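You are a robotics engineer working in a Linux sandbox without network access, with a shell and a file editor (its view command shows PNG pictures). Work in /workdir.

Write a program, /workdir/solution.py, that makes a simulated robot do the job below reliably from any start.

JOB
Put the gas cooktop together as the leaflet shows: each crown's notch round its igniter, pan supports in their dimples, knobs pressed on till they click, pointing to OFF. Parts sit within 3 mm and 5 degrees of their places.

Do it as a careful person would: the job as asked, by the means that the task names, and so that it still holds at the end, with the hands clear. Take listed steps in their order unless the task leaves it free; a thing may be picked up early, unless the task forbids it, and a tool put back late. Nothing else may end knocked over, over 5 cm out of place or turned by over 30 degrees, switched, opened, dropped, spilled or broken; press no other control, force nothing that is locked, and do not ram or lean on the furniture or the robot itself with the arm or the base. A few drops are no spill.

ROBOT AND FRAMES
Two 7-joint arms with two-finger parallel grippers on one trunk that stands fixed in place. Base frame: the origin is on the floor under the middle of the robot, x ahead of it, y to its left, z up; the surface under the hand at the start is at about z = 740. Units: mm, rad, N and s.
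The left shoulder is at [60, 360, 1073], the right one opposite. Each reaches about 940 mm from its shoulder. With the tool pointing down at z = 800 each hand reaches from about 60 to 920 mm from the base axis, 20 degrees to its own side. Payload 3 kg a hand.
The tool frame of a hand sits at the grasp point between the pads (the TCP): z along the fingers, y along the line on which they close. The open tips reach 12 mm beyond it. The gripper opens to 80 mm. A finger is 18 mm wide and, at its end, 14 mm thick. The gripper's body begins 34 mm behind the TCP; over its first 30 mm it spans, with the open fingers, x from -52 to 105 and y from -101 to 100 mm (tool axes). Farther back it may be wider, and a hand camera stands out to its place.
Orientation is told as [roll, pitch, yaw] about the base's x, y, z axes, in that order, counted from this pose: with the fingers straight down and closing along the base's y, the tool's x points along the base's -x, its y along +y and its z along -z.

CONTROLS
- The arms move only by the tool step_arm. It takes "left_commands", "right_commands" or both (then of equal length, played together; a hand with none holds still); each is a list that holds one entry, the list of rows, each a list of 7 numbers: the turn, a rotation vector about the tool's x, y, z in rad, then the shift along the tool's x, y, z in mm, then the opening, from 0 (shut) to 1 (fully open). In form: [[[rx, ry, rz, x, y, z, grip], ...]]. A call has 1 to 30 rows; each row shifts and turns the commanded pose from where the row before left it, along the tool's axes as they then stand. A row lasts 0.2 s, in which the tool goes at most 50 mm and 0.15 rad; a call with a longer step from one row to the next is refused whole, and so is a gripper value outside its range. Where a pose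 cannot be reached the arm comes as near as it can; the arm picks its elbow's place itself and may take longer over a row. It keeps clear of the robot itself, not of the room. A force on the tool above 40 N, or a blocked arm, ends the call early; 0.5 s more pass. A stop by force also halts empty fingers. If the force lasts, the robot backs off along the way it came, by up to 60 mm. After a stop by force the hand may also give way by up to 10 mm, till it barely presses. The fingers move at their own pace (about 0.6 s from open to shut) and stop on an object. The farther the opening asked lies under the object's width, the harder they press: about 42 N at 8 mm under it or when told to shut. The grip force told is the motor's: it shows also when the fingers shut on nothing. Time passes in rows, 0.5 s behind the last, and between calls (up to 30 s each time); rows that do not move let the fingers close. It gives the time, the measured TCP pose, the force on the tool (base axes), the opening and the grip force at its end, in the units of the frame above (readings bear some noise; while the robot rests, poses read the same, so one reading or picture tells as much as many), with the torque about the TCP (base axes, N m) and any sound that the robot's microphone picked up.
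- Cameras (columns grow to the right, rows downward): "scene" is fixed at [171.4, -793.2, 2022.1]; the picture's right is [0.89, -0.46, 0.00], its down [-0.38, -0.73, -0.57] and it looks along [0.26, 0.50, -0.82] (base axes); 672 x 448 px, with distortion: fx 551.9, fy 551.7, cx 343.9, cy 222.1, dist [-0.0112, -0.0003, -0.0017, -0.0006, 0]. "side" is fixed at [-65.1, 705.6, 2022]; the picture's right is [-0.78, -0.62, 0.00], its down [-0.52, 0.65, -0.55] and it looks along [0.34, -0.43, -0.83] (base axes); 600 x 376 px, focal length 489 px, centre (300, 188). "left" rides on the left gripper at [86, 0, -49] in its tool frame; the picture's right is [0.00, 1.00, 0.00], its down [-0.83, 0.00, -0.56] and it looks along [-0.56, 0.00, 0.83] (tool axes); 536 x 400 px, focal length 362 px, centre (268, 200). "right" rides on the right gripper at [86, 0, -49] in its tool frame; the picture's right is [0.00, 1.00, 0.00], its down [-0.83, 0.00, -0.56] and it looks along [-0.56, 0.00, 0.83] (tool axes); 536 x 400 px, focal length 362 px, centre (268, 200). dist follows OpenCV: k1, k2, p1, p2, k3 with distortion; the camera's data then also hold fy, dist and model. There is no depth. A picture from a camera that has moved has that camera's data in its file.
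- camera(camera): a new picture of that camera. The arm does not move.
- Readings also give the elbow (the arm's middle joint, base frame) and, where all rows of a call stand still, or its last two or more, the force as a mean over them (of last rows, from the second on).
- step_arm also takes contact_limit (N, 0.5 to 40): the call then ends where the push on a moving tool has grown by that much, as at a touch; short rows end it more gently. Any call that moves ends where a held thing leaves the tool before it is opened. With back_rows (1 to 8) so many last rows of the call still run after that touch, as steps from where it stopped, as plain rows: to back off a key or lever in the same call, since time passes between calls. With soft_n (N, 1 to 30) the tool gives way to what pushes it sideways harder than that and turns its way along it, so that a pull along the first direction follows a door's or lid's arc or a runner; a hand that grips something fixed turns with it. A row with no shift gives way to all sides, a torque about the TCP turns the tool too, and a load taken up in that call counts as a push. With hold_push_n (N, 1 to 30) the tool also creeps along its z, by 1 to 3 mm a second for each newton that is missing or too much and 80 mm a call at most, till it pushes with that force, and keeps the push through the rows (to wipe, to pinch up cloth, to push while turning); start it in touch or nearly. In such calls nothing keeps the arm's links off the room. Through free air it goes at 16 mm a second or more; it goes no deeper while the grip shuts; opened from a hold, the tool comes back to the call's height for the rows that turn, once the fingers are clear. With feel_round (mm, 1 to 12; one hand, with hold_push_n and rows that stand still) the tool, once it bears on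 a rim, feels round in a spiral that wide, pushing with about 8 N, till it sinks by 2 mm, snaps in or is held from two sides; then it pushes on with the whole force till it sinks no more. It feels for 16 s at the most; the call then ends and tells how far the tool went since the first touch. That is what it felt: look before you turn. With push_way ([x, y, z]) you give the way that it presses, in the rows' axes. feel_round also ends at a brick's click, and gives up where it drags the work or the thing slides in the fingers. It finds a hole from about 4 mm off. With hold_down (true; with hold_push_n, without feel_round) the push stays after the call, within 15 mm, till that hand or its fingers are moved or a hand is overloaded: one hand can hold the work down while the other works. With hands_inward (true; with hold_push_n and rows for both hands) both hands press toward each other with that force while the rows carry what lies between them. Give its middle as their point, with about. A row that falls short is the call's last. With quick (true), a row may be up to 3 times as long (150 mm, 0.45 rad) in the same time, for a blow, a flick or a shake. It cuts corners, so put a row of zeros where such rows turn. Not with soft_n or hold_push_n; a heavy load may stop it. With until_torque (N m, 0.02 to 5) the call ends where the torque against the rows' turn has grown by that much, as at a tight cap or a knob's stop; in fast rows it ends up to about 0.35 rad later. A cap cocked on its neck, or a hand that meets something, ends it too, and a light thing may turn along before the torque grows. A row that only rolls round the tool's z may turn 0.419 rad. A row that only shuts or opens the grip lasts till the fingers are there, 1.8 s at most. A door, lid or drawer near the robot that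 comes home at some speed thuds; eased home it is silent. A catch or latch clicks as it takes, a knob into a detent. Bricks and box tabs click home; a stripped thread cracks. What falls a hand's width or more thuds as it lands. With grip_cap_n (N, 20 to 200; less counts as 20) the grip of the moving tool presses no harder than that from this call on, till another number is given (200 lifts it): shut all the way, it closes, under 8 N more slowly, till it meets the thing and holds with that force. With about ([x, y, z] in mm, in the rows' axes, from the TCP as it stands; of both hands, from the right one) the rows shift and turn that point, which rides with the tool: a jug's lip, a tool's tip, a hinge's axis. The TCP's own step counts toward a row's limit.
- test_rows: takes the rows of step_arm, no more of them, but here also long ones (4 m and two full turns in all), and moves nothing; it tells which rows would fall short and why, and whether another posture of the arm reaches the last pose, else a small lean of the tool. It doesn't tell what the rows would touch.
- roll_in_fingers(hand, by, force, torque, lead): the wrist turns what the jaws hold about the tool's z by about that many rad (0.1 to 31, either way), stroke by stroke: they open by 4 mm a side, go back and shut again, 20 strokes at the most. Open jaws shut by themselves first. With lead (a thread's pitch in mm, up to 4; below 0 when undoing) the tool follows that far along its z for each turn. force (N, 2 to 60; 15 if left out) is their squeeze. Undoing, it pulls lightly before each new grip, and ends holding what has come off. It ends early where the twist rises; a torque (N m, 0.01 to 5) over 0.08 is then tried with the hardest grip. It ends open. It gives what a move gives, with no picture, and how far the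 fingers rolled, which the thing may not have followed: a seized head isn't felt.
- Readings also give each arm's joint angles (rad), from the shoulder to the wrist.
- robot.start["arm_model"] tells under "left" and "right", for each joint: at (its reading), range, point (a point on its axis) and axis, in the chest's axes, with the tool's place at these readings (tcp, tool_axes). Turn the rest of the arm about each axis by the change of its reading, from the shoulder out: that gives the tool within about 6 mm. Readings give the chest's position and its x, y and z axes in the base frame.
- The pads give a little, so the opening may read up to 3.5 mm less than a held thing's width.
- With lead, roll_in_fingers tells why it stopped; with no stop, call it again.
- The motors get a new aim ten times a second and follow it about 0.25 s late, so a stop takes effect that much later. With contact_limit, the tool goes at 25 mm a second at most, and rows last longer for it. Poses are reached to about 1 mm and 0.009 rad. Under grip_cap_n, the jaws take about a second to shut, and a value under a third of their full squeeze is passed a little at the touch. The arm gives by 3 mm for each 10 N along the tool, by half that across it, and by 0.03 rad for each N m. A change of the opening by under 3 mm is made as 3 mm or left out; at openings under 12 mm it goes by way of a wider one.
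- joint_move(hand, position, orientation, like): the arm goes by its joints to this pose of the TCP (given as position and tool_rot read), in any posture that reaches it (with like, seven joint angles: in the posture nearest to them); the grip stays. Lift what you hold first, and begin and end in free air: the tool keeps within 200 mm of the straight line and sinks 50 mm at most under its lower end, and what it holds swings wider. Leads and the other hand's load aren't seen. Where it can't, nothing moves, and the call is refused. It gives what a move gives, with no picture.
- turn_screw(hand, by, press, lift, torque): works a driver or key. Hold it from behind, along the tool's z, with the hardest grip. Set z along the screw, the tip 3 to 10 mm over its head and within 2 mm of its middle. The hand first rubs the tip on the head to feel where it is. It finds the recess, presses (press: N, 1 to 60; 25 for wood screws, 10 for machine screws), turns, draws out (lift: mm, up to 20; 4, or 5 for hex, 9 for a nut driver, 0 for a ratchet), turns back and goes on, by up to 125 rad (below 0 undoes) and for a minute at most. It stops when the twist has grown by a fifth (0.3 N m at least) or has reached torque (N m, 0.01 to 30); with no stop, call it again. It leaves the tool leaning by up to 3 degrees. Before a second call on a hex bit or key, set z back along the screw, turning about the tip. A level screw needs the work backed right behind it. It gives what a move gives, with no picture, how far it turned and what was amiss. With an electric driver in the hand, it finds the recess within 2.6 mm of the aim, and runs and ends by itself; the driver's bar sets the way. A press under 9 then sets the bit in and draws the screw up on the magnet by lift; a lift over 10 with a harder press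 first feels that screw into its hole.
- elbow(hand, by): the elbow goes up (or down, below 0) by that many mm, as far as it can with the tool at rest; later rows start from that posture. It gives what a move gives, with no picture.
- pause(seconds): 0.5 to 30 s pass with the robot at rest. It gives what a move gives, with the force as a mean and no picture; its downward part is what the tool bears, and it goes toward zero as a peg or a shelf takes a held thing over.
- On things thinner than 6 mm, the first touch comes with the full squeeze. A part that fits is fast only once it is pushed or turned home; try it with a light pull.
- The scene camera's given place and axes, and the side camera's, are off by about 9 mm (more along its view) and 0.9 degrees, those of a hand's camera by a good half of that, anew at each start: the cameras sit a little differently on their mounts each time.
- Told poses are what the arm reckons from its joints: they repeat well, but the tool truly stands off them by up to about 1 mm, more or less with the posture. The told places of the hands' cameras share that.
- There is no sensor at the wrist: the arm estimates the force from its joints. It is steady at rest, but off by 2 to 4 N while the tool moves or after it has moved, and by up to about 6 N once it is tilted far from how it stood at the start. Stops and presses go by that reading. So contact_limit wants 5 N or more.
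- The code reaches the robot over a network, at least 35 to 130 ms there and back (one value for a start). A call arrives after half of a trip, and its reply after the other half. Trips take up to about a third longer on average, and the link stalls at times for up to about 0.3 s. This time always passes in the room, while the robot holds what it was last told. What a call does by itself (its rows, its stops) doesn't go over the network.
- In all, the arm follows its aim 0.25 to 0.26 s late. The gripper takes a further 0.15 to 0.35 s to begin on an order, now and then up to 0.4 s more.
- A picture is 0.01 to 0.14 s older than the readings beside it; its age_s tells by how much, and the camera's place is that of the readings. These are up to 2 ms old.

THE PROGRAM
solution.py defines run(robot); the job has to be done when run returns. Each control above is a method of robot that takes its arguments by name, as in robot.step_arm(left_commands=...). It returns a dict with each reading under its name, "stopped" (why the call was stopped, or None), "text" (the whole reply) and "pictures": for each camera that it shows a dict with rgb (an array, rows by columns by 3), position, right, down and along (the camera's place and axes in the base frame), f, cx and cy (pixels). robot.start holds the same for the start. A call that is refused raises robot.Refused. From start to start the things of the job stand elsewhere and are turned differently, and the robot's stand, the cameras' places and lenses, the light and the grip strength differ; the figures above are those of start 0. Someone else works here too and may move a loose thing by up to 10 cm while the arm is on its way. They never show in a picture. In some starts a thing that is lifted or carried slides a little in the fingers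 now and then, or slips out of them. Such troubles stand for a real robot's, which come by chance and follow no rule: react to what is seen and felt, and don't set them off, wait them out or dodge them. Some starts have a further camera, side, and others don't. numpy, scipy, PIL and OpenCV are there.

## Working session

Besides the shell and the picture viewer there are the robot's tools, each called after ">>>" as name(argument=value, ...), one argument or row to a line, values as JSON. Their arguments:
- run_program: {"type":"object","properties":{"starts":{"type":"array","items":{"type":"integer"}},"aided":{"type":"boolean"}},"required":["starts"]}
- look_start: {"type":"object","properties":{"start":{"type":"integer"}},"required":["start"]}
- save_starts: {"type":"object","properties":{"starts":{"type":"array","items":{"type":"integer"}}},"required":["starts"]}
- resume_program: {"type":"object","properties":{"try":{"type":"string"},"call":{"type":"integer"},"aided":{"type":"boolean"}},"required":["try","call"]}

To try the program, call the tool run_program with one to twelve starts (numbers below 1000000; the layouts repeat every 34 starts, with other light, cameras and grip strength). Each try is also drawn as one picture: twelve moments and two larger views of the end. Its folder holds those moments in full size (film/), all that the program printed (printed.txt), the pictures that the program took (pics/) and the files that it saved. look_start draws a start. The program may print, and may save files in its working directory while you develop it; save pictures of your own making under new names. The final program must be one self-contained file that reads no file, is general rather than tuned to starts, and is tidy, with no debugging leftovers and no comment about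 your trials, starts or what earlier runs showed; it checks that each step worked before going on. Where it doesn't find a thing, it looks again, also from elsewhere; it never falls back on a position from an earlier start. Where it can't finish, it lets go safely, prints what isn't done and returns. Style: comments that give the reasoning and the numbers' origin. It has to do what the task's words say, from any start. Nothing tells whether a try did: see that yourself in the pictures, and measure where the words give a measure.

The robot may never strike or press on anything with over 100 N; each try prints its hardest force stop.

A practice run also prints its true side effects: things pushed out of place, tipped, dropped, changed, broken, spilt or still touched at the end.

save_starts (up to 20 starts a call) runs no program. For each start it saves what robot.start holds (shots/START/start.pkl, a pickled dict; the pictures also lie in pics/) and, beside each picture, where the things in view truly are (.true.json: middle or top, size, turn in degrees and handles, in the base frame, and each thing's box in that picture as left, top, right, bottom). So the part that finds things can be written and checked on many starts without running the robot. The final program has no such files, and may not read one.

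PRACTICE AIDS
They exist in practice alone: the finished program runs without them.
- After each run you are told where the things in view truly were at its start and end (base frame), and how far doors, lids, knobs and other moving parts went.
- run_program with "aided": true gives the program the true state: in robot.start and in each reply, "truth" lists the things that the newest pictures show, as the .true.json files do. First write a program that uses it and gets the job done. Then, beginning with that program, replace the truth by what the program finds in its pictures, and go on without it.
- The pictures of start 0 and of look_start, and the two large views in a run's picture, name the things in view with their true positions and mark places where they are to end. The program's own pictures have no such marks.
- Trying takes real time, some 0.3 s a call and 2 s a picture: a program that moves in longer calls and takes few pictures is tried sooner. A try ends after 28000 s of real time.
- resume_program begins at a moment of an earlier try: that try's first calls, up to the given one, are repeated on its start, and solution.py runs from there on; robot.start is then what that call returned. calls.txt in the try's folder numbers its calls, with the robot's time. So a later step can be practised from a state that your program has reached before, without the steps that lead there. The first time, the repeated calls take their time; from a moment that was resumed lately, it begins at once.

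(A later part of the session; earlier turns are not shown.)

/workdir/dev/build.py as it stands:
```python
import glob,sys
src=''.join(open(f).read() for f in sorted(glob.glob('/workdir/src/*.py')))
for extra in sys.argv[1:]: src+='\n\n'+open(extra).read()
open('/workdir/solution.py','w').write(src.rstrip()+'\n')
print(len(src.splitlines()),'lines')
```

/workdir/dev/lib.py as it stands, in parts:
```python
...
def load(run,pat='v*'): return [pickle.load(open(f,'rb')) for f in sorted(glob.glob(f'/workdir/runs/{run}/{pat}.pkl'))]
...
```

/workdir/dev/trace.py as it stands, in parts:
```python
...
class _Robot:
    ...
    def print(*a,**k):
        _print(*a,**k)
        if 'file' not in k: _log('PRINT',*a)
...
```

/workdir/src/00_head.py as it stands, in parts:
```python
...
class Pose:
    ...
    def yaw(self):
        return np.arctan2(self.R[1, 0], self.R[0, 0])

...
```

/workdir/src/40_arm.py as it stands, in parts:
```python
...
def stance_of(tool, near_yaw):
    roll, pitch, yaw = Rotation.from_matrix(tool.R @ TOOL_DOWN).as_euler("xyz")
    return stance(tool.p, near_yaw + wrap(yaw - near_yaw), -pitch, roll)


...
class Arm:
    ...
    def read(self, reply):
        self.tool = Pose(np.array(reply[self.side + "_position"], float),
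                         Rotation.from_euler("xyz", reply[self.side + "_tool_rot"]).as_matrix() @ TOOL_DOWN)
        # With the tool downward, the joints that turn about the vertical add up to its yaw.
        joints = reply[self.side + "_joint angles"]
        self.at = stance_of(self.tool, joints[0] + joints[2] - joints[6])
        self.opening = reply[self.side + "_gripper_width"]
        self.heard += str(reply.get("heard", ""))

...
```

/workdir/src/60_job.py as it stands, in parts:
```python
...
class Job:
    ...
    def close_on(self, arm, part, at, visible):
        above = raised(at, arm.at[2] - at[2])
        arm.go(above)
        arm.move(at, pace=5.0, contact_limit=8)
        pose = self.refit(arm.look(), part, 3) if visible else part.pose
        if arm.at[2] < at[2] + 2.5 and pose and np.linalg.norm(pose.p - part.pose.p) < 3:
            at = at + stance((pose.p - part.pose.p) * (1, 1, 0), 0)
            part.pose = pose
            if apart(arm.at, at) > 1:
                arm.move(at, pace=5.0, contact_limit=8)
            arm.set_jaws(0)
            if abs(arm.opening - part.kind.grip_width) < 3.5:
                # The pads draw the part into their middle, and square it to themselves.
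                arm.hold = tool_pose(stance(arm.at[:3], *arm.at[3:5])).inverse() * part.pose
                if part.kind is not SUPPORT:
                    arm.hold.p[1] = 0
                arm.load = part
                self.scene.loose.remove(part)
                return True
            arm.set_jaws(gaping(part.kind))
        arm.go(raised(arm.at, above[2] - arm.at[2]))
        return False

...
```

```bash
cd /workdir && cut -c1-330 runs/015_start1/trace.txt | head -64
```

```text
    1  #1 run r 3  [540.2, -236.8, 1060.1] [0.0, 0.1, 0.1] f [1.3, -1.2, -0.3] w 80.0  
    2  #2 run l 4  [590.6, 189.6, 1060.3] [0.0, 0.1, 0.1] f [0.2, 0.6, -2.1] w 80.0  
    5  #3 look_from l 10  [339.3, 419.7, 1059.2] [0.0, 0.1, 0.1] f [-0.9, -1.0, -1.4] w 80.0  
    7  #4 look_from r 7  [450.5, -100.0, 1184.9] [-0.2, 29.3, 0.2] f [1.5, -0.6, 0.3] w 80.0  
    7  LOOK v001 look_from
    9  #7 look_from l 5  [340.5, 530.6, 1060.3] [0.0, 0.1, 0.1] f [0.7, -1.5, 0.1] w 80.0  
   10  #9 look_from r 3  [450.2, -120.4, 1185.3] [0.0, 29.2, -0.3] f [0.7, -1.2, 0.3] w 80.0  
   10  LOOK v002 look_from
   13  #12 look_from r 10  [450.5, -458.9, 1184.2] [0.3, 29.3, 0.2] f [-0.1, -0.7, 0.2] w 80.0  
   13  LOOK v003 look_from
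   15  #15 look_from r 7  [661.5, -459.6, 1201.9] [-0.1, 14.1, 0.0] f [0.3, -0.1, 0.3] w 80.0  
   15  LOOK v004 look_from
   17  #18 look_from r 10  [662.0, -120.0, 1200.2] [-0.1, 14.2, 0.0] f [0.8, -1.5, 0.2] w 80.0  
   17  LOOK v005 look_from
   20  #21 calibrate r 9  [472.9, -98.7, 981.0] [0.0, 0.2, 14.8] f [1.2, 0.0, -0.2] w 80.0  
   20  LOOK v006 calibrate
   22  #24 calibrate r 5  [526.8, -77.4, 900.0] [0.3, 0.1, -5.2] f [2.2, -1.3, 0.7] w 80.0  
   22  LOOK v007 calibrate
   25  #27 calibrate r 14  [551.9, -68.8, 850.2] [-0.2, 0.1, 74.9] f [-0.6, -0.8, 0.7] w 80.0  
   25  LOOK v008 calibrate
   29  #30 calibrate r 14  [570.0, -89.9, 900.3] [0.0, 0.0, 154.9] f [2.3, -1.2, 0.3] w 80.0  
   29  LOOK v009 calibrate
   29 CAL right [-1.9, 4.0, -8.0] [-0.0071, -0.0079, 0.0021] [555.7, -35.3, 790.0] rpy[0.0, 0.0, 0.0]
   34  #33 look_from r 22  [339.2, -599.1, 1060.9] [0.0, 0.2, -0.2] f [-0.3, 0.4, 1.3] w 80.0  
   36  #35 look_from l 10  [448.9, 213.8, 1185.4] [-0.1, 29.0, -0.1] f [-0.6, 0.6, 0.2] w 80.0  
   36  LOOK v010 look_from
   39  #38 look_from l 9  [452.1, 525.7, 1185.7] [0.0, 29.3, 0.0] f [1.1, 0.7, -1.7] w 80.0  
   39  LOOK v011 look_from
   41  #41 look_from l 7  [660.8, 523.0, 1200.9] [-0.2, 14.3, -0.3] f [-1.4, -0.7, -1.7] w 80.0  
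   41  LOOK v012 look_from
   44  #44 look_from l 9  [661.2, 215.3, 1200.7] [0.2, 14.2, 0.2] f [-0.6, -0.7, -0.4] w 80.0  
   44  LOOK v013 look_from
   46  #47 calibrate l 9  [479.1, 148.2, 979.1] [0.1, 0.2, -9.4] f [-0.1, -1.1, -1.7] w 80.0  
   46  LOOK v014 calibrate
   48  #50 calibrate l 5  [534.4, 130.5, 900.1] [0.0, -0.3, 10.3] f [-0.4, -0.2, 0.2] w 80.0  
   48  LOOK v015 calibrate
   51  #53 calibrate l 14  [559.0, 123.9, 850.7] [-0.2, 0.1, -69.3] f [0.5, 1.1, 0.1] w 80.0  
   51  LOOK v016 calibrate
   55  #56 calibrate l 14  [575.7, 145.9, 900.0] [0.0, 0.2, -149.4] f [-0.9, -0.8, -1.3] w 80.0  
   55  LOOK v017 calibrate
   55 CAL left [3.3, 1.7, -1.5] [-0.0018, 0.003, 0.0051] [555.0, -34.8, 790.0] rpy[0.0, 0.0, -0.0]
   55 SURVEY leaflet [802.9, -55.2, 740.0] rpy[-0.0, 0.0, -2.0] 
      small cap [792.0, -352.0] 0 m1.00 
      spindle seal [667.0, -520.0] 0 m1.00 
      spindle seal [573.0, -300.0] -0 m1.00 
      knob [865.0, -342.0] 82 m1.00 
      large cap [712.0, 493.0] 0 m1.00 
      pan support [491.0, 450.0] 2 m0.99 
      pan support [443.0, -350.0] -2 m0.98 
      knob [673.0, -376.0] 94 m0.97 
      large crown [648.0, 366.0] 16 m0.87 
      small crown [707.0, -288.0] 130 m0.87
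   55 CHOOSE large crown left c7.5 [648.1, 365.8, 760.3] [-154.0, 0.0, 0.0] direct
   55   test_rows left hand would fall short: row 5, 6, 7 (row 5: joint 7 at its end (1 is at the shoulder); short by 40.0 mm and 1.1 rad; another posture of the arm reaches the last pose)
   55   test_rows left hand would fall short: row 5, 6, 7 (row 5: joint 7 at its end (1 is at the shoulder); short by 37.0 mm and 1.065 rad; another posture of the arm reaches the last pose)
   55   test_rows left hand would fall short: row 4, 5, 6, 7 (row 4: joint 7 at its end (1 is at the shoulder); short by 4.0 mm and 0.087 rad; another posture of the arm reaches the last pose)
   55   test_rows left hand would fall short: row 4, 5, 6, 7 (row 4: joint 7 at its end (1 is at the shoulder); short by 3.0 mm and 0.122 rad; another posture of the arm reaches the last pose)
   55   test_rows left hand would fall short: row 4, 5, 6, 7 (row 4: joint 7 at its end (1 is at the shoulder); short by 4.0 mm and 0.087 rad; another posture of the arm reaches the last pose)
   55   test_rows left hand would fall short: row 4, 5, 6, 7 (row 4: joint 7 at its end (1 is at the shoulder); short by 5.0 mm and 0.14 rad; another posture of the arm reaches the last pose)
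   55   test_rows left hand would fall short: row 5, 6, 7 (row 5: joint 7 at its end (1 is at the shoulder); short by 38.0 mm and 1.03 rad; another posture of the arm reaches the last pose)
   55   test_rows left hand would fall short: row 4, 5, 6, 7 (row 4: joint 7 at its end (1 is at the shoulder); short by 2.0 mm and 0.105 rad; another posture of the arm reaches the last pose)
   55   test_rows left hand would fall short: row 4, 5, 6, 7 (row 4: joint 7 at its end (1 is at the shoulder); short by 4.0 mm and 0.105 rad; another posture of the arm reaches the last pose)
   55   test_rows left hand would fall short: row 4, 5, 6, 7 (row 4: joint 7 at its end (1 is at the shoulder); short by 6.0 mm and 0.175 rad; another posture of the arm reaches the last pose)
   55 PRINT large crown: the left arm finds no free way
```

```bash
cd /workdir && sed -n 50,60p runs/015_start1/calls.txt | cut -c1-250; grep -c . runs/015_start1/calls.txt; python - <<'E'
import pickle,glob,numpy as np
st=pickle.load(open(sorted(glob.glob('shots/*/start.pkl'))[0],'rb'))
for s in ('left','right'):
    m=st['arm_model'][s]; print(s,{k:np.round(v,2).tolist() for k,v in m.items()})
E
sed -n 64,75p runs/015_start1/trace.txt | cut -c1-250; ls runs/014_start4; cut -c1-220 runs/014_start4/printed.txt | head -40
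```

```text
50 47.6 s step_arm
51 47.7 s camera
52 47.8 s test_rows
53 51.1 s step_arm
54 51.1 s camera
55 51.2 s test_rows
56 54.6 s step_arm
57 54.6 s camera
58 65.0 s test_rows
59 65.1 s test_rows
60 65.2 s test_rows
189
   55 PRINT large crown: the left arm finds no free way
   55 CHOOSE large crown left c7.5 [648.1, 365.8, 760.3] [-154.0, 0.0, 0.0] direct
   55   test_rows left hand would fall short: row 5, 6, 7 (row 5: joint 7 at its end (1 is at the shoulder); short by 40.0 mm and 1.1 rad; another posture of the arm reaches the last pose)
   55   test_rows left hand would fall short: row 5, 6, 7 (row 5: joint 7 at its end (1 is at the shoulder); short by 37.0 mm and 1.065 rad; another posture of the arm reaches the last pose)
   55   test_rows left hand would fall short: row 4, 5, 6, 7 (row 4: joint 7 at its end (1 is at the shoulder); short by 4.0 mm and 0.087 rad; another posture of the arm reaches the last pose)
   55   test_rows left hand would fall short: row 4, 5, 6, 7 (row 4: joint 7 at its end (1 is at the shoulder); short by 3.0 mm and 0.122 rad; another posture of the arm reaches the last pose)
   55   test_rows left hand would fall short: row 4, 5, 6, 7 (row 4: joint 7 at its end (1 is at the shoulder); short by 4.0 mm and 0.087 rad; another posture of the arm reaches the last pose)
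   55   test_rows left hand would fall short: row 4, 5, 6, 7 (row 4: joint 7 at its end (1 is at the shoulder); short by 5.0 mm and 0.14 rad; another posture of the arm reaches the last pose)
   55   test_rows left hand would fall short: row 5, 6, 7 (row 5: joint 7 at its end (1 is at the shoulder); short by 38.0 mm and 1.03 rad; another posture of the arm reaches the last pose)
   55   test_rows left hand would fall short: row 4, 5, 6, 7 (row 4: joint 7 at its end (1 is at the shoulder); short by 2.0 mm and 0.105 rad; another posture of the arm reaches the last pose)
   55   test_rows left hand would fall short: row 4, 5, 6, 7 (row 4: joint 7 at its end (1 is at the shoulder); short by 4.0 mm and 0.105 rad; another posture of the arm reaches the last pose)
   55   test_rows left hand would fall short: row 4, 5, 6, 7 (row 4: joint 7 at its end (1 is at the shoulder); short by 6.0 mm and 0.175 rad; another posture of the arm reaches the last pose)
calls.txt
film
film.png
pics
printed.txt
solution.py
{'stopped': None, 'text': 'every row is in reach', 'every row is in reach': '', 'truth': [{'name': 'large burner crown', 'centre': [527.0, 338.0, 751.0], 'size': [69.0, 69.0, 22.0], 'yaw': 171.0, 'tilt': 0, 'foot_top_z':
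{'stopped': None, 'text': "right hand would fall short: row 1, 2 (row 1: the arm would meet the robot's body; short by 70.0 mm and 0.0 rad; another posture of the arm reaches the last pose)", 'right hand would fall short
{'stopped': None, 'text': 'right hand would fall short: row 1, 2 (row 1: the arm is stretched; short by 14.0 mm and 0.0 rad; no clear posture reaches the last pose from here; it does with the tool turned by [0.0, -0.524,
{'stopped': None, 'text': 'every row is in reach', 'every row is in reach': '', 'truth': [{'name': 'large burner crown', 'centre': [527.0, 338.0, 751.0], 'size': [69.0, 69.0, 22.0], 'yaw': 171.0, 'tilt': 0, 'foot_top_z':
0 200 right hand would fall short: row 3, 4 (row 3: joint 4 at its end (1 is at the shoulder); short by 57.0 mm and 0.0 rad; no clear posture reaches the last pose fr
0 240 right hand would fall short: row 3, 4 (row 3: joint 4 at its end (1 is at the shoulder); short by 16.0 mm and 0.0 rad; another posture of the arm reaches the la
0 280 every row is in reach
0 320 every row is in reach
90 200 right hand would fall short: row 3, 4 (row 3: joint 4 at its end (1 is at the shoulder); short by 57.0 mm and 0.0 rad; no clear posture reaches the last pose fr
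90 240 right hand would fall short: row 3, 4 (row 3: joint 4 at its end (1 is at the shoulder); short by 16.0 mm and 0.0 rad; another posture of the arm reaches the la
90 280 every row is in reach
90 320 every row is in reach
180 200 right hand would fall short: row 3, 4 (row 3: the arm would meet the robot's body; short by 73.0 mm and 0.0 rad; another posture of the arm reaches the last pos
180 240 right hand would fall short: row 3, 4 (row 3: the arm would meet the robot's body; short by 32.0 mm and 0.0 rad; another posture of the arm reaches the last pos
180 280 right hand would fall short: row 4 (row 4: the arm would meet the robot's body; short by 68.0 mm and 0.0 rad; another posture of the arm reaches the last pose)
180 320 every row is in reach
-90 200 right hand would fall short: row 3, 4 (row 3: joint 4 at its end (1 is at the shoulder); short by 57.0 mm and 0.0 rad; no clear posture reaches the last pose fr
-90 240 right hand would fall short: row 3, 4 (row 3: joint 4 at its end (1 is at the shoulder); short by 16.0 mm and 0.0 rad; another posture of the arm reaches the la
-90 280 every row is in reach
-90 320 every row is in reachTraceback (most recent call last):
  File "<stdin>", line 4, in <module>
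    return _wrapfunc(a, 'round', decimals=decimals, out=out)
    return _wrapit(obj, method, *args, **kwds)
    result = getattr(arr, method)(*args, **kwds)
numpy._core._exceptions._UFuncOutputCastingError: Cannot cast ufunc 'multiply' output from dtype('float64') to dtype('bool') with casting rule 'same_kind'
```

```bash
cd /workdir && python - <<'E'
p='src/40_arm.py'; s=open(p).read()
s=s.replace('''add up to its yaw.
''','''add up to its yaw;
        # the left arm's are mirrored.
''').replace("stance_of(self.tool, joints[0] + joints[2] - joints[6])","stance_of(self.tool, self.outward * (joints[6] - joints[0] - joints[2]))")
open(p,'w').write(s)
E
python dev/build.py dev/trace.py
```

```text
1493 lines
```

>>> run_program(
  starts=[1],
  aided=true,
)

```text
start 1: the program ran to its end; ended at 561 s after 429 calls; force stops 0; side effects: none; picture: runs/016_start1/film.png
truly, at the start (base frame, mm): large burner crown middle [647.0, 366.0, 751.0], turned 107.0 degrees; large burner cap middle [712.0, 493.0, 746.0], turned 80.0 degrees; pan support middle [490.0, 450.0, 762.0], turned -88.0 degrees; spindle seal middle [667.0, -519.0, 744.0], turned 164.0 degrees; small burner crown middle [707.0, -287.0, 751.0], turned -140.0 degrees; small burner cap middle [792.0, -351.0, 746.0], turned 173.0 degrees; pan support middle [442.0, -349.0, 762.0], turned 178.0 degrees; spindle seal middle [573.0, -300.0, 744.0], turned 50.0 degrees; cooktop knob middle [865.0, -341.0, 753.0], turned -7.0 degrees; cooktop knob middle [673.0, -375.0, 753.0], turned 4.0 degrees; leaflet middle [897.0, -56.0, 873.0], turned -92.0 degrees
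truly, at the end (base frame, mm): large burner crown middle [555.0, 160.0, 804.0], turned -89.0 degrees; large burner cap middle [555.0, 160.0, 816.0], turned 40.0 degrees; pan support middle [555.0, 160.0, 812.0], turned -90.0 degrees; small burner crown middle [555.0, -35.0, 804.0], turned -90.0 degrees; small burner cap middle [555.0, -35.0, 816.0], turned -167.0 degrees; pan support middle [555.0, -35.0, 812.0], turned -180.0 degrees; spindle seal middle [500.0, -178.0, 794.0], turned 30.0 degrees; cooktop knob middle [865.0, -341.0, 753.0], turned -7.0 degrees; cooktop knob middle [610.0, -178.0, 805.0], turned -90.0 degrees
far knob: the knob couldn't be gripped
far knob: the knob couldn't be gripped
near knob: the knob couldn't be gripped
near knob: the knob couldn't be gripped
near knob: the knob couldn't be gripped
not done: ['near knob']
time 561 real 403 cpu 35 calls 429 pics 105
```

```bash
cd /workdir && sed -n '54,175p' runs/016_start1/trace.txt | cut -c1-200 | sed 's/stopped in row \([0-9]*\) (.* hand): the force on the tool changed.*/TOUCH\1/; s/contact_limit/cl/; s/, /,/g'
```

```text
   68  #59 take l 10  [647.0,365.8,829.3] [0.0,-0.3,-154.1] f [-1.0,-0.2,1.7] w 80.0  
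   69  #60 take l 2  [646.9,365.7,829.5] [0.0,-0.3,-154.1] f [-1.2,-0.2,1.8] w 80.0  
   69  LOOK v018 watch
   69     fit refit m0.83 n323 d [0.1,-0.1,-0.2] rpy[-0.0,0.0,0.0] -> [647.5,365.8,739.6] 16.0
   69     fit refit m0.79 n363 d [-0.0,-0.0,-0.0] rpy[-0.0,0.0,0.7] -> [647.5,365.8,739.5] 16.7
   69 CHOOSE large crown left c5.5 [647.5,365.8,760.0] [-153.3,0.0,0.0] direct
   71  #62 close_on l 3  [648.0,366.3,829.7] [-0.2,0.2,-153.2] f [-0.5,0.0,0.6] w 80.0  
   74  #63 close_on l 16 {'cl': 8} [646.6,365.4,759.1] [0.2,0.0,-153.3] f [-0.2,1.1,-0.7] w 80.0  
   74  LOOK v019 close_on
   74     fit refit m0.81 n252 d [-0.0,0.2,0.2] rpy[0.0,-0.0,0.0] -> [647.5,366.0,739.8] 16.7
   74     fit refit m0.72 n323 d [0.0,0.0,0.0] rpy[0.0,-0.0,0.3] -> [647.5,366.0,739.8] 17.0
   76  #65 close_on l 3 {'cl': 8} [647.4,366.1,760.1] [0.2,0.0,-153.3] f [-0.4,1.2,-1.4] w 80.0  
   77  #66 close_on l 2  [647.9,365.7,759.9] [0.1,0.0,-153.2] f [-0.5,1.0,-1.7] w 68.6  
   83  #68 line_up l 29  [554.1,160.3,839.3] [-0.1,0.4,9.5] f [0.3,0.5,-1.3] w 68.6  
   83  LOOK v020 line_up
   83     fit check_hold m0.81 n298 d [-0.3,0.4,0.0] rpy[-0.0,0.2,-0.1] -> [553.9,160.7,819.2] 179.6
   83     hold [-0.0,0.4,20.1] part [553.9,160.7,819.2] rpy[0.2,-0.6,179.6] [([555.0,160.0,830.0],-91.0,0,[819.0,842.0])]
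   83     fit plate_in m1.00 n131 d [-0.3,0.3,-0.1] rpy[-0.0,0.0,-0.0] -> [554.9,-34.5,789.9] 0.0
   85  #70 line_up l 3  [554.1,160.5,833.7] [0.0,-0.6,9.8] f [1.2,1.3,-0.5] w 68.6  
   87  #71 put_home l 12 {'cl': 6} [555.0,159.6,818.5] [0.0,-0.5,10.3] f [0.6,-0.1,-0.8] w 68.6  TOUCH8
   97  #72 put_home l 10 {'hold_push_n': 6,'feel_round': 4} [553.9,160.0,812.7] [-0.1,-0.4,10.3] f [0.0,0.5,-0.6] w 68.6  stopped in row 10 (left hand): it sank and bears again,or is held from
   98  #73 let_go l 2  [553.9,160.0,812.7] [-0.1,-0.4,10.3] f [-0.4,0.2,-1.0] w 80.0  
  100  #74 let_go l 6  [553.7,160.6,867.2] [-0.1,-0.4,10.3] f [-0.8,1.3,0.1] w 80.0  
  100  LOOK v021 inspect
  100     fit plate_in m0.98 n168 d [-0.6,0.4,-0.0] rpy[-0.0,0.0,-0.0] -> [554.5,-34.4,790.0] 0.0
  100     fit inspect m0.80 n385 d [-0.6,0.0,-0.0] rpy[-0.1,-0.0,0.9] -> [553.9,160.6,792.9] -179.1
  100 SEATED large crown [0.6,-0.0,-0.0] rpy[0.1,0.0,0.9] [([555.0,160.0,804.0],-89.0,0,[793.0,815.0])]
  100 CHOOSE small crown right c7.3 [707.0,-287.6,760.5] [-40.0,0.0,0.0] direct
  103  #77 take l 15  [340.9,524.8,1060.2] [0.0,-0.1,-0.1] f [0.4,-1.1,-0.8] w 80.0  
  107  #79 take r 16  [706.7,-287.6,830.4] [0.1,-0.1,-40.1] f [1.9,-0.3,1.4] w 80.0  
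  108  #80 take r 2  [706.6,-287.7,830.4] [0.1,-0.1,-40.1] f [1.7,-0.4,1.4] w 67.1  
  108  LOOK v022 watch
  108     fit refit m0.82 n265 d [0.4,0.3,-0.3] rpy[-0.0,-0.0,-0.0] -> [707.4,-287.3,739.7] 130.0
  108     fit refit m0.80 n297 d [0.0,-0.0,-0.1] rpy[-0.0,-0.0,0.1] -> [707.4,-287.3,739.6] 130.1
  108 CHOOSE small crown right c5.3 [707.4,-287.3,760.1] [-39.9,0.0,0.0] direct
  110  #82 close_on r 3  [707.8,-287.0,830.4] [0.1,-0.1,-40.1] f [1.2,-0.8,0.3] w 67.1  
  114  #83 close_on r 17 {'cl': 8} [707.0,-287.2,760.4] [-0.2,0.3,-39.6] f [1.4,-0.8,-0.8] w 67.1  
  114  LOOK v023 close_on
  114     fit refit m0.83 n367 d [-0.4,-0.0,-0.0] rpy[-0.0,0.0,-0.0] -> [707.1,-287.4,739.5] 130.1
  114     fit refit m0.75 n420 d [-0.0,0.0,0.0] rpy[-0.0,0.0,-0.3] -> [707.0,-287.4,739.5] 129.8
  116  #85 close_on r 2  [707.0,-287.2,760.4] [-0.2,0.3,-39.6] f [1.4,-0.5,-0.8] w 51.1  
  120  #87 line_up r 20  [556.1,-34.9,839.7] [-0.2,0.4,10.5] f [2.2,-0.2,0.8] w 51.1  
  120  LOOK v024 line_up
  120     fit check_hold m0.81 n342 d [0.2,0.3,-0.1] rpy[0.0,-0.3,0.2] -> [556.4,-34.7,818.7] -179.8
  120     hold [-0.5,0.2,21.0] part [556.4,-34.7,818.7] rpy[0.1,0.1,-179.8] [([556.0,-35.0,830.0],-90.0,0,[819.0,841.0])]
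  120     fit plate_in m1.00 n140 d [0.5,-0.5,0.1] rpy[0.0,0.0,-0.0] -> [555.6,-35.3,790.1] 0.0
  122  #89 line_up r 3  [555.2,-35.1,834.1] [0.2,0.7,10.5] f [1.9,-0.8,1.3] w 51.1  
  124  #90 put_home r 12 {'cl': 6} [555.8,-35.8,813.5] [0.2,0.7,10.5] f [1.2,-1.3,1.5] w 51.1  TOUCH12
  126  #91 let_go r 2  [555.8,-35.8,813.5] [0.2,0.7,10.5] f [1.3,-1.2,1.1] w 67.1  
  127  #92 let_go r 6  [555.5,-35.7,868.0] [0.2,0.7,10.5] f [1.9,-1.0,0.3] w 67.1  
  127  LOOK v025 inspect
  127     fit plate_in m1.00 n163 d [0.7,-0.5,0.2] rpy[-0.0,0.0,-0.0] -> [555.9,-35.3,790.2] 0.0
  127     fit inspect m0.84 n322 d [-0.1,-0.2,-0.4] rpy[-0.1,-0.2,0.3] -> [555.8,-35.5,792.7] -179.7
  127 SEATED small crown [0.1,0.2,-0.4] rpy[0.1,0.2,0.3] [([555.0,-35.0,804.0],-90.0,0,[793.0,815.0])]
  127 CHOOSE large cap left c4.3 [710.9,493.0,755.3] [10.0,0.0,0.0] direct
  132  #95 take r 19  [339.4,-599.7,1061.0] [0.1,-0.2,0.0] f [1.0,-0.4,0.3] w 67.1  
  135  #97 take l 14  [710.7,493.8,824.5] [0.0,-0.1,10.1] f [0.1,1.5,0.5] w 80.0  
  136  #98 take l 2  [710.6,493.8,824.6] [0.0,-0.1,10.1] f [0.1,1.5,0.6] w 80.0  
  136  LOOK v026 watch
  136     fit refit m0.84 n184 d [0.2,0.8,-0.4] rpy[0.0,0.0,-0.0] -> [711.1,493.7,739.4] -0.0
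  136 CHOOSE large cap left c2.3 [711.1,493.7,754.9] [10.0,0.0,0.0] direct
  138  #100 close_on l 3  [710.6,493.8,824.5] [0.0,-0.1,10.1] f [0.1,1.4,0.5] w 80.0  
  141  #101 close_on l 16 {'cl': 8} [711.1,493.5,754.8] [0.0,-0.1,10.1] f [0.2,0.8,0.3] w 80.0  
  141  LOOK v027 close_on
  141     fit refit m0.62 n120 d [-0.0,-0.1,0.0] rpy[0.0,0.0,-0.0] -> [711.0,493.6,739.5] -0.0
  143  #103 close_on l 2  [711.1,493.4,754.7] [0.0,-0.1,9.8] f [0.6,1.5,0.2] w 71.4  
  148  #105 line_up l 19  [555.7,159.9,846.5] [-0.1,0.0,-29.8] f [-0.8,0.7,-1.7] w 71.4  
  148  LOOK v028 line_up
  148     fit check_hold m0.83 n98 d [0.1,0.1,-0.1] rpy[0.0,0.0,-0.0] -> [555.7,160.0,831.2] -39.6
  148     hold [0.0,0.2,15.3] part [555.7,160.0,831.2] rpy[-0.2,0.2,-39.6] [([556.0,160.0,837.0],40.0,0,[831.0,843.0])]
  148     fit plate_in m1.00 n132 d [-0.2,0.4,0.1] rpy[0.0,0.0,0.0] -> [555.0,-34.4,790.1] 0.1
  149  #107 line_up l 3  [554.6,161.2,839.0] [-0.1,0.1,-30.3] f [-1.6,-0.1,-2.1] w 71.4  
  151  #108 put_home l 9 {'cl': 6} [554.2,160.1,825.8] [0.2,-0.5,-30.3] f [-2.3,-0.2,-1.3] w 71.4  TOUCH8
  152  #109 let_go l 2  [554.2,160.1,825.8] [0.2,-0.6,-30.3] f [-2.4,-0.1,0.0] w 80.0  
  154  #110 let_go l 6  [554.3,160.3,880.3] [0.2,-0.6,-30.3] f [0.7,0.9,-1.8] w 80.0  
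  154  LOOK v029 inspect
  154     fit plate_in m0.99 n167 d [0.0,0.7,-0.1] rpy[0.0,0.0,0.0] -> [555.2,-34.1,789.9] 0.1
  154     fit inspect m0.74 n200 d [-0.2,-0.6,0.2] rpy[0.2,0.1,0.0] -> [554.8,160.2,810.1] -39.9
  154 SEATED large cap [0.2,-0.6,0.2] rpy[0.1,0.2,0.0] [([555.0,160.0,816.0],40.0,0,[810.0,822.0])]
  154 CHOOSE small cap right c4.3 [791.6,-352.3,755.4] [20.0,0.0,0.0] direct
  158  #113 take l 13  [340.4,526.3,1059.9] [-0.1,0.0,0.1] f [-1.1,-0.5,-1.9] w 80.0  
  162  #115 take r 17  [791.0,-351.4,824.9] [0.0,-0.2,20.0] f [0.5,-0.3,0.3] w 67.1  
  163  #116 take r 2  [790.9,-351.5,824.9] [0.0,-0.2,20.0] f [0.6,-0.3,0.4] w 69.8  
  163  LOOK v030 watch
  163     fit refit m0.89 n134 d [0.2,0.1,-0.2] rpy[-0.0,0.0,0.0] -> [791.8,-352.3,739.7] 0.0
  163 CHOOSE small cap right c2.4 [791.8,-352.3,755.2] [20.0,0.0,0.0] direct
  164  #118 close_on r 3  [792.3,-352.5,824.9] [-0.3,0.3,20.0] f [1.0,-0.3,0.5] w 69.8  
  168  #119 close_on r 16 {'cl': 8} [791.9,-352.3,754.9] [0.2,0.2,20.0] f [0.7,-0.6,-0.1] w 69.8  
  168  LOOK v031 close_on
  168     fit refit m0.68 n198 d [0.4,0.1,-0.3] rpy[-0.0,0.0,-0.0] -> [792.1,-352.2,739.4] -0.0
  170  #121 close_on r 2  [791.8,-351.9,754.8] [0.3,0.0,20.1] f [-0.5,-0.2,0.4] w 52.6  
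  174  #123 line_up r 20  [554.2,-35.4,845.6] [0.1,0.1,40.0] f [2.7,-0.5,-1.0] w 52.6  
  174  LOOK v032 line_up
  174     fit check_hold m0.73 n131 d [-0.1,-0.0,-0.1] rpy[-0.1,0.1,0.0] -> [554.3,-35.3,830.1] 20.0
  174     hold [-0.1,0.0,15.5] part [554.3,-35.3,830.1] rpy[-0.0,0.2,20.0] [([553.0,-35.0,837.0],-167.0,0,[830.0,843.0])]
  174     fit plate_in m1.00 n155 d [0.5,-0.7,0.1] rpy[-0.0,0.0,0.0] -> [555.6,-35.5,790.1] 0.1
  176  #125 line_up r 3  [556.3,-35.9,838.9] [0.1,-0.4,40.0] f [1.7,0.6,-1.1] w 52.6  
  178  #126 put_home r 9 {'cl': 6} [555.8,-35.3,825.6] [-0.2,-0.1,40.4] f [0.5,-0.2,1.0] w 52.6  TOUCH8
  179  #127 let_go r 2  [555.8,-35.3,825.6] [-0.2,-0.1,40.4] f [0.4,-0.2,0.9] w 68.6  
  181  #128 let_go r 6  [556.0,-35.5,880.4] [-0.1,-0.1,40.4] f [1.5,-1.5,-0.5] w 68.6  
  181  LOOK v033 inspect
  181     fit plate_in m1.00 n160 d [0.9,-0.8,0.0] rpy[-0.0,0.0,-0.0] -> [556.0,-35.6,790.0] 0.0
  181     fit inspect m0.77 n145 d [0.2,0.4,0.0] rpy[-0.1,0.1,-0.0] -> [556.3,-35.2,810.0] 20.0
  181 SEATED small cap [0.4,0.3,0.0] rpy[-0.1,0.1,-0.0] [([555.0,-35.0,816.0],-167.0,0,[810.0,822.0])]
  181 CHOOSE pan support over the large burner left c7.2 [529.6,451.7,785.4] [1.5,0.0,0.0] direct
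  185  #131 take r 17  [339.2,-599.8,1060.5] [0.0,0.0,0.1] f [1.3,0.4,1.3] w 68.6  
  188  #133 take l 11  [530.0,450.8,855.6] [0.0,0.0,1.4] f [-0.7,1.1,-0.4] w 80.0  
  190  #134 take l 2  [529.9,450.8,855.4] [0.0,0.0,1.4] f [-0.6,1.1,-0.4] w 20.7  
  190  LOOK v034 watch
  190     fit refit m0.99 n755 d [-0.6,-0.2,0.8] rpy[0.0,-0.0,0.1] -> [490.1,450.5,739.7] 1.6
  190 CHOOSE pan support over the large burner left c5.2 [529.0,451.6,786.2] [1.6,0.0,0.0] direct
  191  #136 close_on l 3  [529.2,451.6,855.3] [0.0,0.0,1.4] f [-0.3,0.6,-0.9] w 20.7  
  195  #137 close_on l 16 {'cl': 8} [528.9,452.0,787.2] [0.1,0.0,1.9] f [-1.0,0.1,2.0] w 20.7  
  195  LOOK v035 close_on
  195     fit refit m0.95 n510 d [-0.4,0.2,0.2] rpy[0.0,-0.0,-0.0] -> [489.7,450.7,739.9] 1.6
  196  #139 close_on l 3 {'cl': 8} [528.9,451.9,786.4] [0.1,0.0,1.4] f [-0.8,-0.4,2.1] w 20.7  
  197  #140 close_on l 2  [528.8,451.8,786.4] [0.0,0.0,1.5] f [-1.9,-0.5,2.6] w 4.7  
  202  #142 line_up l 18  [593.9,160.0,857.2] [-0.1,-0.1,0.1] f [-1.3,-1.4,-3.5] w 4.7  
  202  LOOK v036 line_up
  202     fit check_hold m0.91 n443 d [-0.2,0.3,0.2] rpy[0.0,0.0,-0.1] -> [554.7,159.9,810.8] 0.1
  202     hold [39.3,0.1,46.3] part [554.7,159.9,810.8] rpy[-0.2,-0.1,0.1] []
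  202     fit plate_in m0.99 n68 d [-0.8,0.2,0.1] rpy[-0.0,0.0,-0.1] -> [554.4,-34.6,790.1] -0.0
```

```bash
cd /workdir && cat > dev/tr.sh <<'E'
#!/bin/bash
# usage: tr.sh run from-pattern nlines
grep -m1 -A$3 -- "$2" /workdir/runs/$1*/trace.txt | cut -c1-190 | sed 's/stopped in row \([0-9]*\) (.* hand): the force on the tool changed.*/TOUCH\1/; s/contact_limit/cl/; s/, /,/g; s/-0\.0\b/0/g; s/\.0\b//g; s/  */ /g'
E
chmod +x dev/tr.sh; dev/tr.sh 016 "CHOOSE far seal" 125
```

```text
 235 CHOOSE far seal right c4.4 [666.9,-519.6,753.9] [-10,0,0] direct
 239 #168 take r 16 [667.6,-519.3,824.4] [0,-0.2,-9.8] f [1.1,-1.2,-0.9] w 20.7 
 240 #169 take r 2 [667.6,-519.3,824.4] [0,-0.2,-9.8] f [1.1,-1.1,-1] w 37.8 
 240 LOOK v042 watch
 240 fit refit m0.99 n66 d [0.2,0.2,-0.1] rpy[0,0,0] -> [667.1,-519.3,739.9] 0
 240 CHOOSE far seal right c2.4 [667.1,-519.3,753.9] [-10,0,0] direct
 242 #171 close_on r 3 [667.6,-519.3,824.4] [0,-0.2,-9.8] f [1.2,-1,-1] w 37.8 
 246 #172 close_on r 17 {'cl': 8} [666.7,-519.3,753.6] [-0.3,0.4,-10.1] f [2.1,-0.9,-0.4] w 37.8 
 246 LOOK v043 close_on
 246 fit refit m0.76 n100 d [-0.2,0,-0.1] rpy[0,0,0] -> [666.9,-519.3,739.8] 0
 247 #174 close_on r 2 [666.6,-519.2,753.7] [-0.3,0.4,-10.1] f [2,-0.9,-0.4] w 20.7 
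 252 #176 line_up r 19 [610.7,-178.8,843.2] [0,-0.1,89.7] f [2.2,-1.4,0.8] w 20.7 
 252 LOOK v044 line_up
 252 fit check_hold m0.95 n39 d [-0.1,0.1,0.1] rpy[0.2,0,0] -> [610.6,-178.3,829.4] 99.8
 252 hold [-0.5,0.1,13.8] part [610.6,-178.3,829.4] rpy[-0.2,-0.6,99.8] [([610,-178,834],-96,1,[829,839])]
 252 fit plate_in m0.90 n174 d [1,-0.6,-0.2] rpy[0,0,-0.1] -> [556.1,-35.4,789.8] -0.1
 253 #178 line_up r 3 [611.3,-178.7,833.3] [-0.1,0.7,90.1] f [2.4,-0.2,-0.2] w 20.7 
 256 #179 put_home r 16 {'cl': 6} [611.6,-179.1,803.5] [0,0.7,89.7] f [0.4,-1.2,-0.3] w 22.6 TOUCH15
 258 #180 put_home r 10 {'cl': 14} [611.6,-179.1,803.5] [0,0.7,89.7] f [0.4,-1.1,-0.9] w 22.6 TOUCH6
 260 #181 let_go r 2 [611.6,-179.1,803.5] [0,0.7,89.7] f [0.4,-1.1,-0.8] w 37.8 
 262 #182 let_go r 6 [611.4,-179,858.5] [0,0.7,89.7] f [1,-0.1,-0.5] w 37.8 
 262 LOOK v045 inspect
 262 fit plate_in m0.82 n139 d [0.9,-0.3,-0.2] rpy[0,0,-0.2] -> [556.1,-35.1,789.8] -0.1
 262 fit inspect m0.89 n72 d [0.6,-0.2,0.1] rpy[0.2,0.3,0] -> [611.4,-178.4,789.9] 99.9
 262 SEATED far seal [-0.3,-0.5,0.1] rpy[0.2,-0.3,0] [([611,-178,794],-96,0,[790,799])]
 262 CHOOSE near seal right c5.3 [573.1,-300.3,754] [80,0,0] direct
 264 #185 take r 10 [572.6,-300.2,823.1] [-0.1,0.1,80.1] f [0.6,0.2,0.5] w 37.8 
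 266 #186 take r 2 [572.6,-300.3,823.2] [-0.1,0.1,80.1] f [0.5,0.1,0.5] w 37.8 
 266 LOOK v046 watch
 266 fit refit m0.96 n67 d [0.7,-0.7,-0.1] rpy[0,0,0] -> [573.8,-301,739.9] 0
 266 CHOOSE near seal right c3.4 [573.8,-301,753.9] [80,0,0] direct
 267 #188 close_on r 3 [574.1,-301.6,823.4] [-0.1,0.1,80.1] f [0.6,0.4,0.3] w 37.8 
 270 #189 close_on r 16 {'cl': 8} [574.2,-300.8,753.4] [0.2,0,79.8] f [0.1,-0.9,0.5] w 37.8 
 270 LOOK v047 close_on
 270 fit refit m0.91 n100 d [0.1,-0.3,-0.1] rpy[0,0,0] -> [573.9,-301.3,739.7] 0
 272 #191 close_on r 2 [574.2,-300.8,753.3] [0.2,0,79.8] f [0.1,-1,0.7] w 20.7 
 275 #193 line_up r 11 [500.7,-177.7,841.5] [0.2,-0.2,60] f [1.1,0.4,0.6] w 20.7 
 275 LOOK v048 line_up
 275 fit check_hold m0.92 n39 d [-0.1,0.2,-0.1] rpy[0.1,0,0] -> [500.3,-178,827.9] -19.8
 275 hold [0.5,0.1,13.6] part [500.3,-178,827.9] rpy[0.3,0.1,-19.8] [([500,-178,832],30,0,[828,837])]
 275 fit plate_in m0.90 n197 d [1.3,0.1,-0.1] rpy[0,0,-0.1] -> [556.4,-34.7,789.9] -0.1
 276 #195 line_up r 3 [501.2,-177.4,834.3] [-0.2,-0.1,59.5] f [1.4,-0.5,0.7] w 20.7 
 280 #196 put_home r 16 {'cl': 6} [501.4,-177.6,803.4] [0.1,0.2,59.9] f [1,-1.4,1] w 22.6 TOUCH15
 281 #197 put_home r 10 {'cl': 14} [501.5,-177.6,803.3] [0.1,0.2,59.9] f [1.6,-2.7,2] w 22.6 TOUCH7
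 283 #198 let_go r 2 [501.5,-177.6,803.3] [0.1,0.2,59.9] f [1.5,-2,0.8] w 37.8 
 284 #199 let_go r 6 [501.6,-178.2,857.7] [0.1,0.2,59.9] f [0.8,-1,-0.5] w 37.8 
 284 LOOK v049 inspect
 284 fit plate_in m0.89 n175 d [1.1,-0.1,-0.2] rpy[0,0,-0.1] -> [556.2,-34.8,789.8] 0
 284 fit inspect m0.89 n73 d [0,0,0.5] rpy[0.3,0,0] -> [501.1,-177.8,790.3] -20
 284 SEATED near seal [0,0,0.5] rpy[0.3,0.1,0] [([500,-178,794],30,0,[790,799])]
 284 CHOOSE far knob right c4.5 [673.1,-376,763] [34,0,0] direct
 288 #202 take r 12 [673.3,-375.6,833.3] [-0.1,0,34.1] f [2.3,-0.2,1.2] w 37.8 
 289 #203 take r 2 [673.3,-375.6,833.3] [-0.1,0,34.1] f [2.3,-0.3,1.3] w 49.9 
 289 LOOK v050 watch
 289 fit refit m0.89 n113 d [0.1,0.4,-0.2] rpy[0,0,0] -> [673.2,-375.6,739.8] 94
 289 fit refit m0.91 n139 d [0.1,0,-0.1] rpy[0,0,-0.5] -> [673.2,-375.6,739.7] 93.5
 289 CHOOSE far knob right c2.5 [673.2,-375.6,762.7] [33.5,0,0] direct
 291 #205 close_on r 3 [673.3,-375.6,833.3] [-0.1,0,33.6] f [2.8,-0.4,1.2] w 49.9 
 295 #206 close_on r 17 {'cl': 8} [673,-374.9,762.7] [0.4,0.1,33.6] f [1.4,-1,0.7] w 49.9 
 295 LOOK v051 close_on
 295 fit refit m0.81 n180 d [-0.2,-0.1,0] rpy[0,0,0] -> [673,-375.7,739.7] 93.5
 296 #208 close_on r 4 [672.5,-375.2,833] [0.2,-0.1,33.1] f [1.3,-1.4,0.4] w 49.9 
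 296 CHOOSE far knob right c2.6 [673.2,-375.6,762.7] [33.5,0,0] direct
 298 #210 take r 3 [673.9,-375.4,832.7] [0.2,-0.1,33.6] f [0.7,-0.7,-0.2] w 49.9 
 299 #211 take r 2 [673.9,-375.5,832.7] [0.2,-0.1,33.6] f [0.7,-0.7,-0.2] w 49.9 
 299 LOOK v052 watch
 299 fit refit m0.89 n114 d [-0.1,0,-0.2] rpy[0,0,0] -> [673.1,-375.6,739.6] 93.5
 299 fit refit m0.91 n139 d [0.1,0,-0.1] rpy[0,0,0.1] -> [673.2,-375.6,739.4] 93.6
 299 CHOOSE far knob right c2.5 [673.2,-375.6,762.4] [33.6,0,0] direct
 300 #213 close_on r 3 [673.4,-376.1,833] [0.2,-0.1,33.6] f [0.7,-0.8,-0.3] w 49.9 
 304 #214 close_on r 17 {'cl': 8} [672.8,-376,762.6] [-0.2,0.3,33.6] f [2.7,-0.2,0.6] w 49.9 
 304 LOOK v053 close_on
 304 fit refit m0.81 n179 d [-0.1,0,0] rpy[0,0,0] -> [673.1,-375.6,739.5] 93.6
 306 #216 close_on r 4 [672.7,-375.7,832.9] [-0.1,0.3,33.6] f [1.2,-1.2,0.7] w 49.9 
 306 CHOOSE far knob right c2.5 [673.2,-375.6,762.4] [33.6,0,0] direct
 307 #218 take r 3 [672.8,-375.7,832.7] [-0.1,0.3,33.6] f [1.2,-1.3,0.7] w 49.9 
 308 #219 take r 2 [672.8,-375.7,832.7] [-0.1,0.3,33.6] f [1.3,-1.2,0.4] w 49.9 
 308 LOOK v054 watch
 308 fit refit m0.91 n113 d [0.2,0.2,0] rpy[0,0,0] -> [673.4,-375.4,739.4] 93.6
 308 fit refit m0.94 n137 d [0,0,0] rpy[0,0,-0.4] -> [673.4,-375.4,739.5] 93.3
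 308 CHOOSE far knob right c2.5 [673.4,-375.4,762.5] [33.3,0,0] direct
 310 #221 close_on r 3 [673.4,-375.1,831.7] [0,-0.2,33.6] f [0.9,-1.4,0.6] w 49.9 
 313 #222 close_on r 16 {'cl': 8} [674,-375.2,763.4] [-0.1,-0.2,33.1] f [1.4,-2.1,0.8] w 49.9 
 313 LOOK v055 close_on
 313 fit refit m0.81 n181 d [-0.2,-0.1,0.2] rpy[0,0,0] -> [673.2,-375.5,739.7] 93.3
 315 #224 close_on r 4 [673.9,-375,832.7] [0,-0.2,33.1] f [1.2,-0.4,-0.2] w 49.9 
 315 CHOOSE far knob right c2.5 [673.4,-375.4,762.5] [33.3,0,0] direct
 316 #226 take r 3 [673.6,-375.7,832.7] [-0.2,0.3,33.1] f [1.1,-0.3,0] w 49.9 
 317 #227 take r 2 [673.6,-375.7,832.6] [-0.1,0.3,33.1] f [1.1,-0.2,0.1] w 49.9 
 317 LOOK v056 watch
 317 fit refit m0.89 n114 d [-0.1,-0.2,0] rpy[0,0,0] -> [673.3,-375.5,739.5] 93.3
 317 fit refit m0.93 n138 d [0,0,0] rpy[0,0,0.2] -> [673.3,-375.6,739.5] 93.4
 317 CHOOSE far knob right c2.5 [673.3,-375.6,762.5] [33.4,0,0] direct
 319 #229 close_on r 3 [673.5,-375.8,832.6] [0,-0.2,33.6] f [1.7,0.5,-0.1] w 49.9 
 323 #230 close_on r 17 {'cl': 8} [673.1,-375.2,762] [-0.1,0.3,33.6] f [1.5,0.1,0.9] w 49.9 
 323 LOOK v057 close_on
 323 fit refit m0.81 n179 d [-0.1,0,0.2] rpy[0,0,0] -> [673.2,-375.6,739.7] 93.4
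 324 #232 close_on r 4 [672.7,-375.1,832.4] [-0.1,0.3,33.6] f [1.2,-1.4,0.4] w 49.9 
 324 CHOOSE far knob right c2.5 [673.3,-375.6,762.5] [33.4,0,0] direct
 326 #234 take r 3 [673.4,-376.1,832.2] [0,-0.2,33.1] f [1.1,-1.7,0.5] w 49.9 
 327 #235 take r 2 [673.4,-376.1,832.3] [0,-0.2,33.1] f [1,-1.8,0.5] w 49.9 
 327 LOOK v058 watch
 327 fit refit m0.90 n113 d [-0.2,0.1,0] rpy[0,0,0] -> [673.1,-375.4,739.4] 93.4
 327 fit refit m0.90 n140 d [0,0,0] rpy[0,0,0.3] -> [673.1,-375.4,739.4] 93.7
 327 CHOOSE far knob right c2.6 [673.1,-375.4,762.4] [33.7,0,0] direct
 328 #237 close_on r 3 [673.4,-375.6,832.2] [0,-0.2,33.6] f [0.8,-1.6,0.5] w 49.9 
 332 #238 close_on r 16 {'cl': 8} [673.4,-375.2,762.6] [0.2,0.2,33.9] f [1.8,-0.2,0.5] w 49.9 
 332 LOOK v059 close_on
 332 fit refit m0.81 n180 d [0.1,-0.1,0.2] rpy[0,0,0] -> [673.2,-375.5,739.6] 93.7
 334 #240 close_on r 4 [673.6,-375,832.2] [0.2,0.2,33.9] f [1.2,0,0.6] w 49.9 
 334 PRINT far knob: the knob couldn't be gripped
 334 CHOOSE far knob right c2.5 [673.1,-375.4,762.4] [33.7,0,0] direct
 335 #242 take r 3 [672.6,-375.6,832.2] [-0.2,0.1,33.9] f [1.6,0.2,0.3] w 49.9 
 336 #243 take r 2 [672.7,-375.6,832.2] [-0.2,0.1,33.9] f [1.7,0.3,0.1] w 49.9 
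 336 LOOK v060 watch
 336 fit refit m0.87 n114 d [0.3,0.1,0.1] rpy[0,0,0] -> [673.4,-375.3,739.5] 93.7
 336 fit refit m0.89 n140 d [0,0,0.1] rpy[0,0,-0.3] -> [673.4,-375.3,739.6] 93.4
 336 CHOOSE far knob right c2.6 [673.4,-375.3,762.6] [33.4,0,0] direct
 338 #245 close_on r 3 [673.9,-374.9,832.1] [0.3,0.2,33.4] f [1,-0.3,1] w 49.9 
 341 #246 close_on r 16 {'cl': 8} [673.7,-375.2,762.1] [-0.1,-0.3,33.4] f [0.9,-0.3,1.3] w 49.9 
 341 LOOK v061 close_on
 341 fit refit m0.82 n180 d [-0.2,-0.2,0.1] rpy[0,0,0] -> [673.2,-375.6,739.6] 93.4
 343 #248 close_on r 4 [673.8,-375,832.9] [-0.1,-0.3,33.4] f [1.4,0.1,-0.9] w 49.9 
 343 CHOOSE far knob right c2.5 [673.4,-375.3,762.6] [33.4,0,0] direct
 344 #250 take r 3 [673,-375.7,832.6] [-0.2,0.2,33.4] f [2.2,-0.6,-0.6] w 49.9 
 345 #251 take r 2 [672.9,-375.7,832.5] [-0.2,0.2,33.4] f [2,-0.5,-0.6] w 49.9 
```

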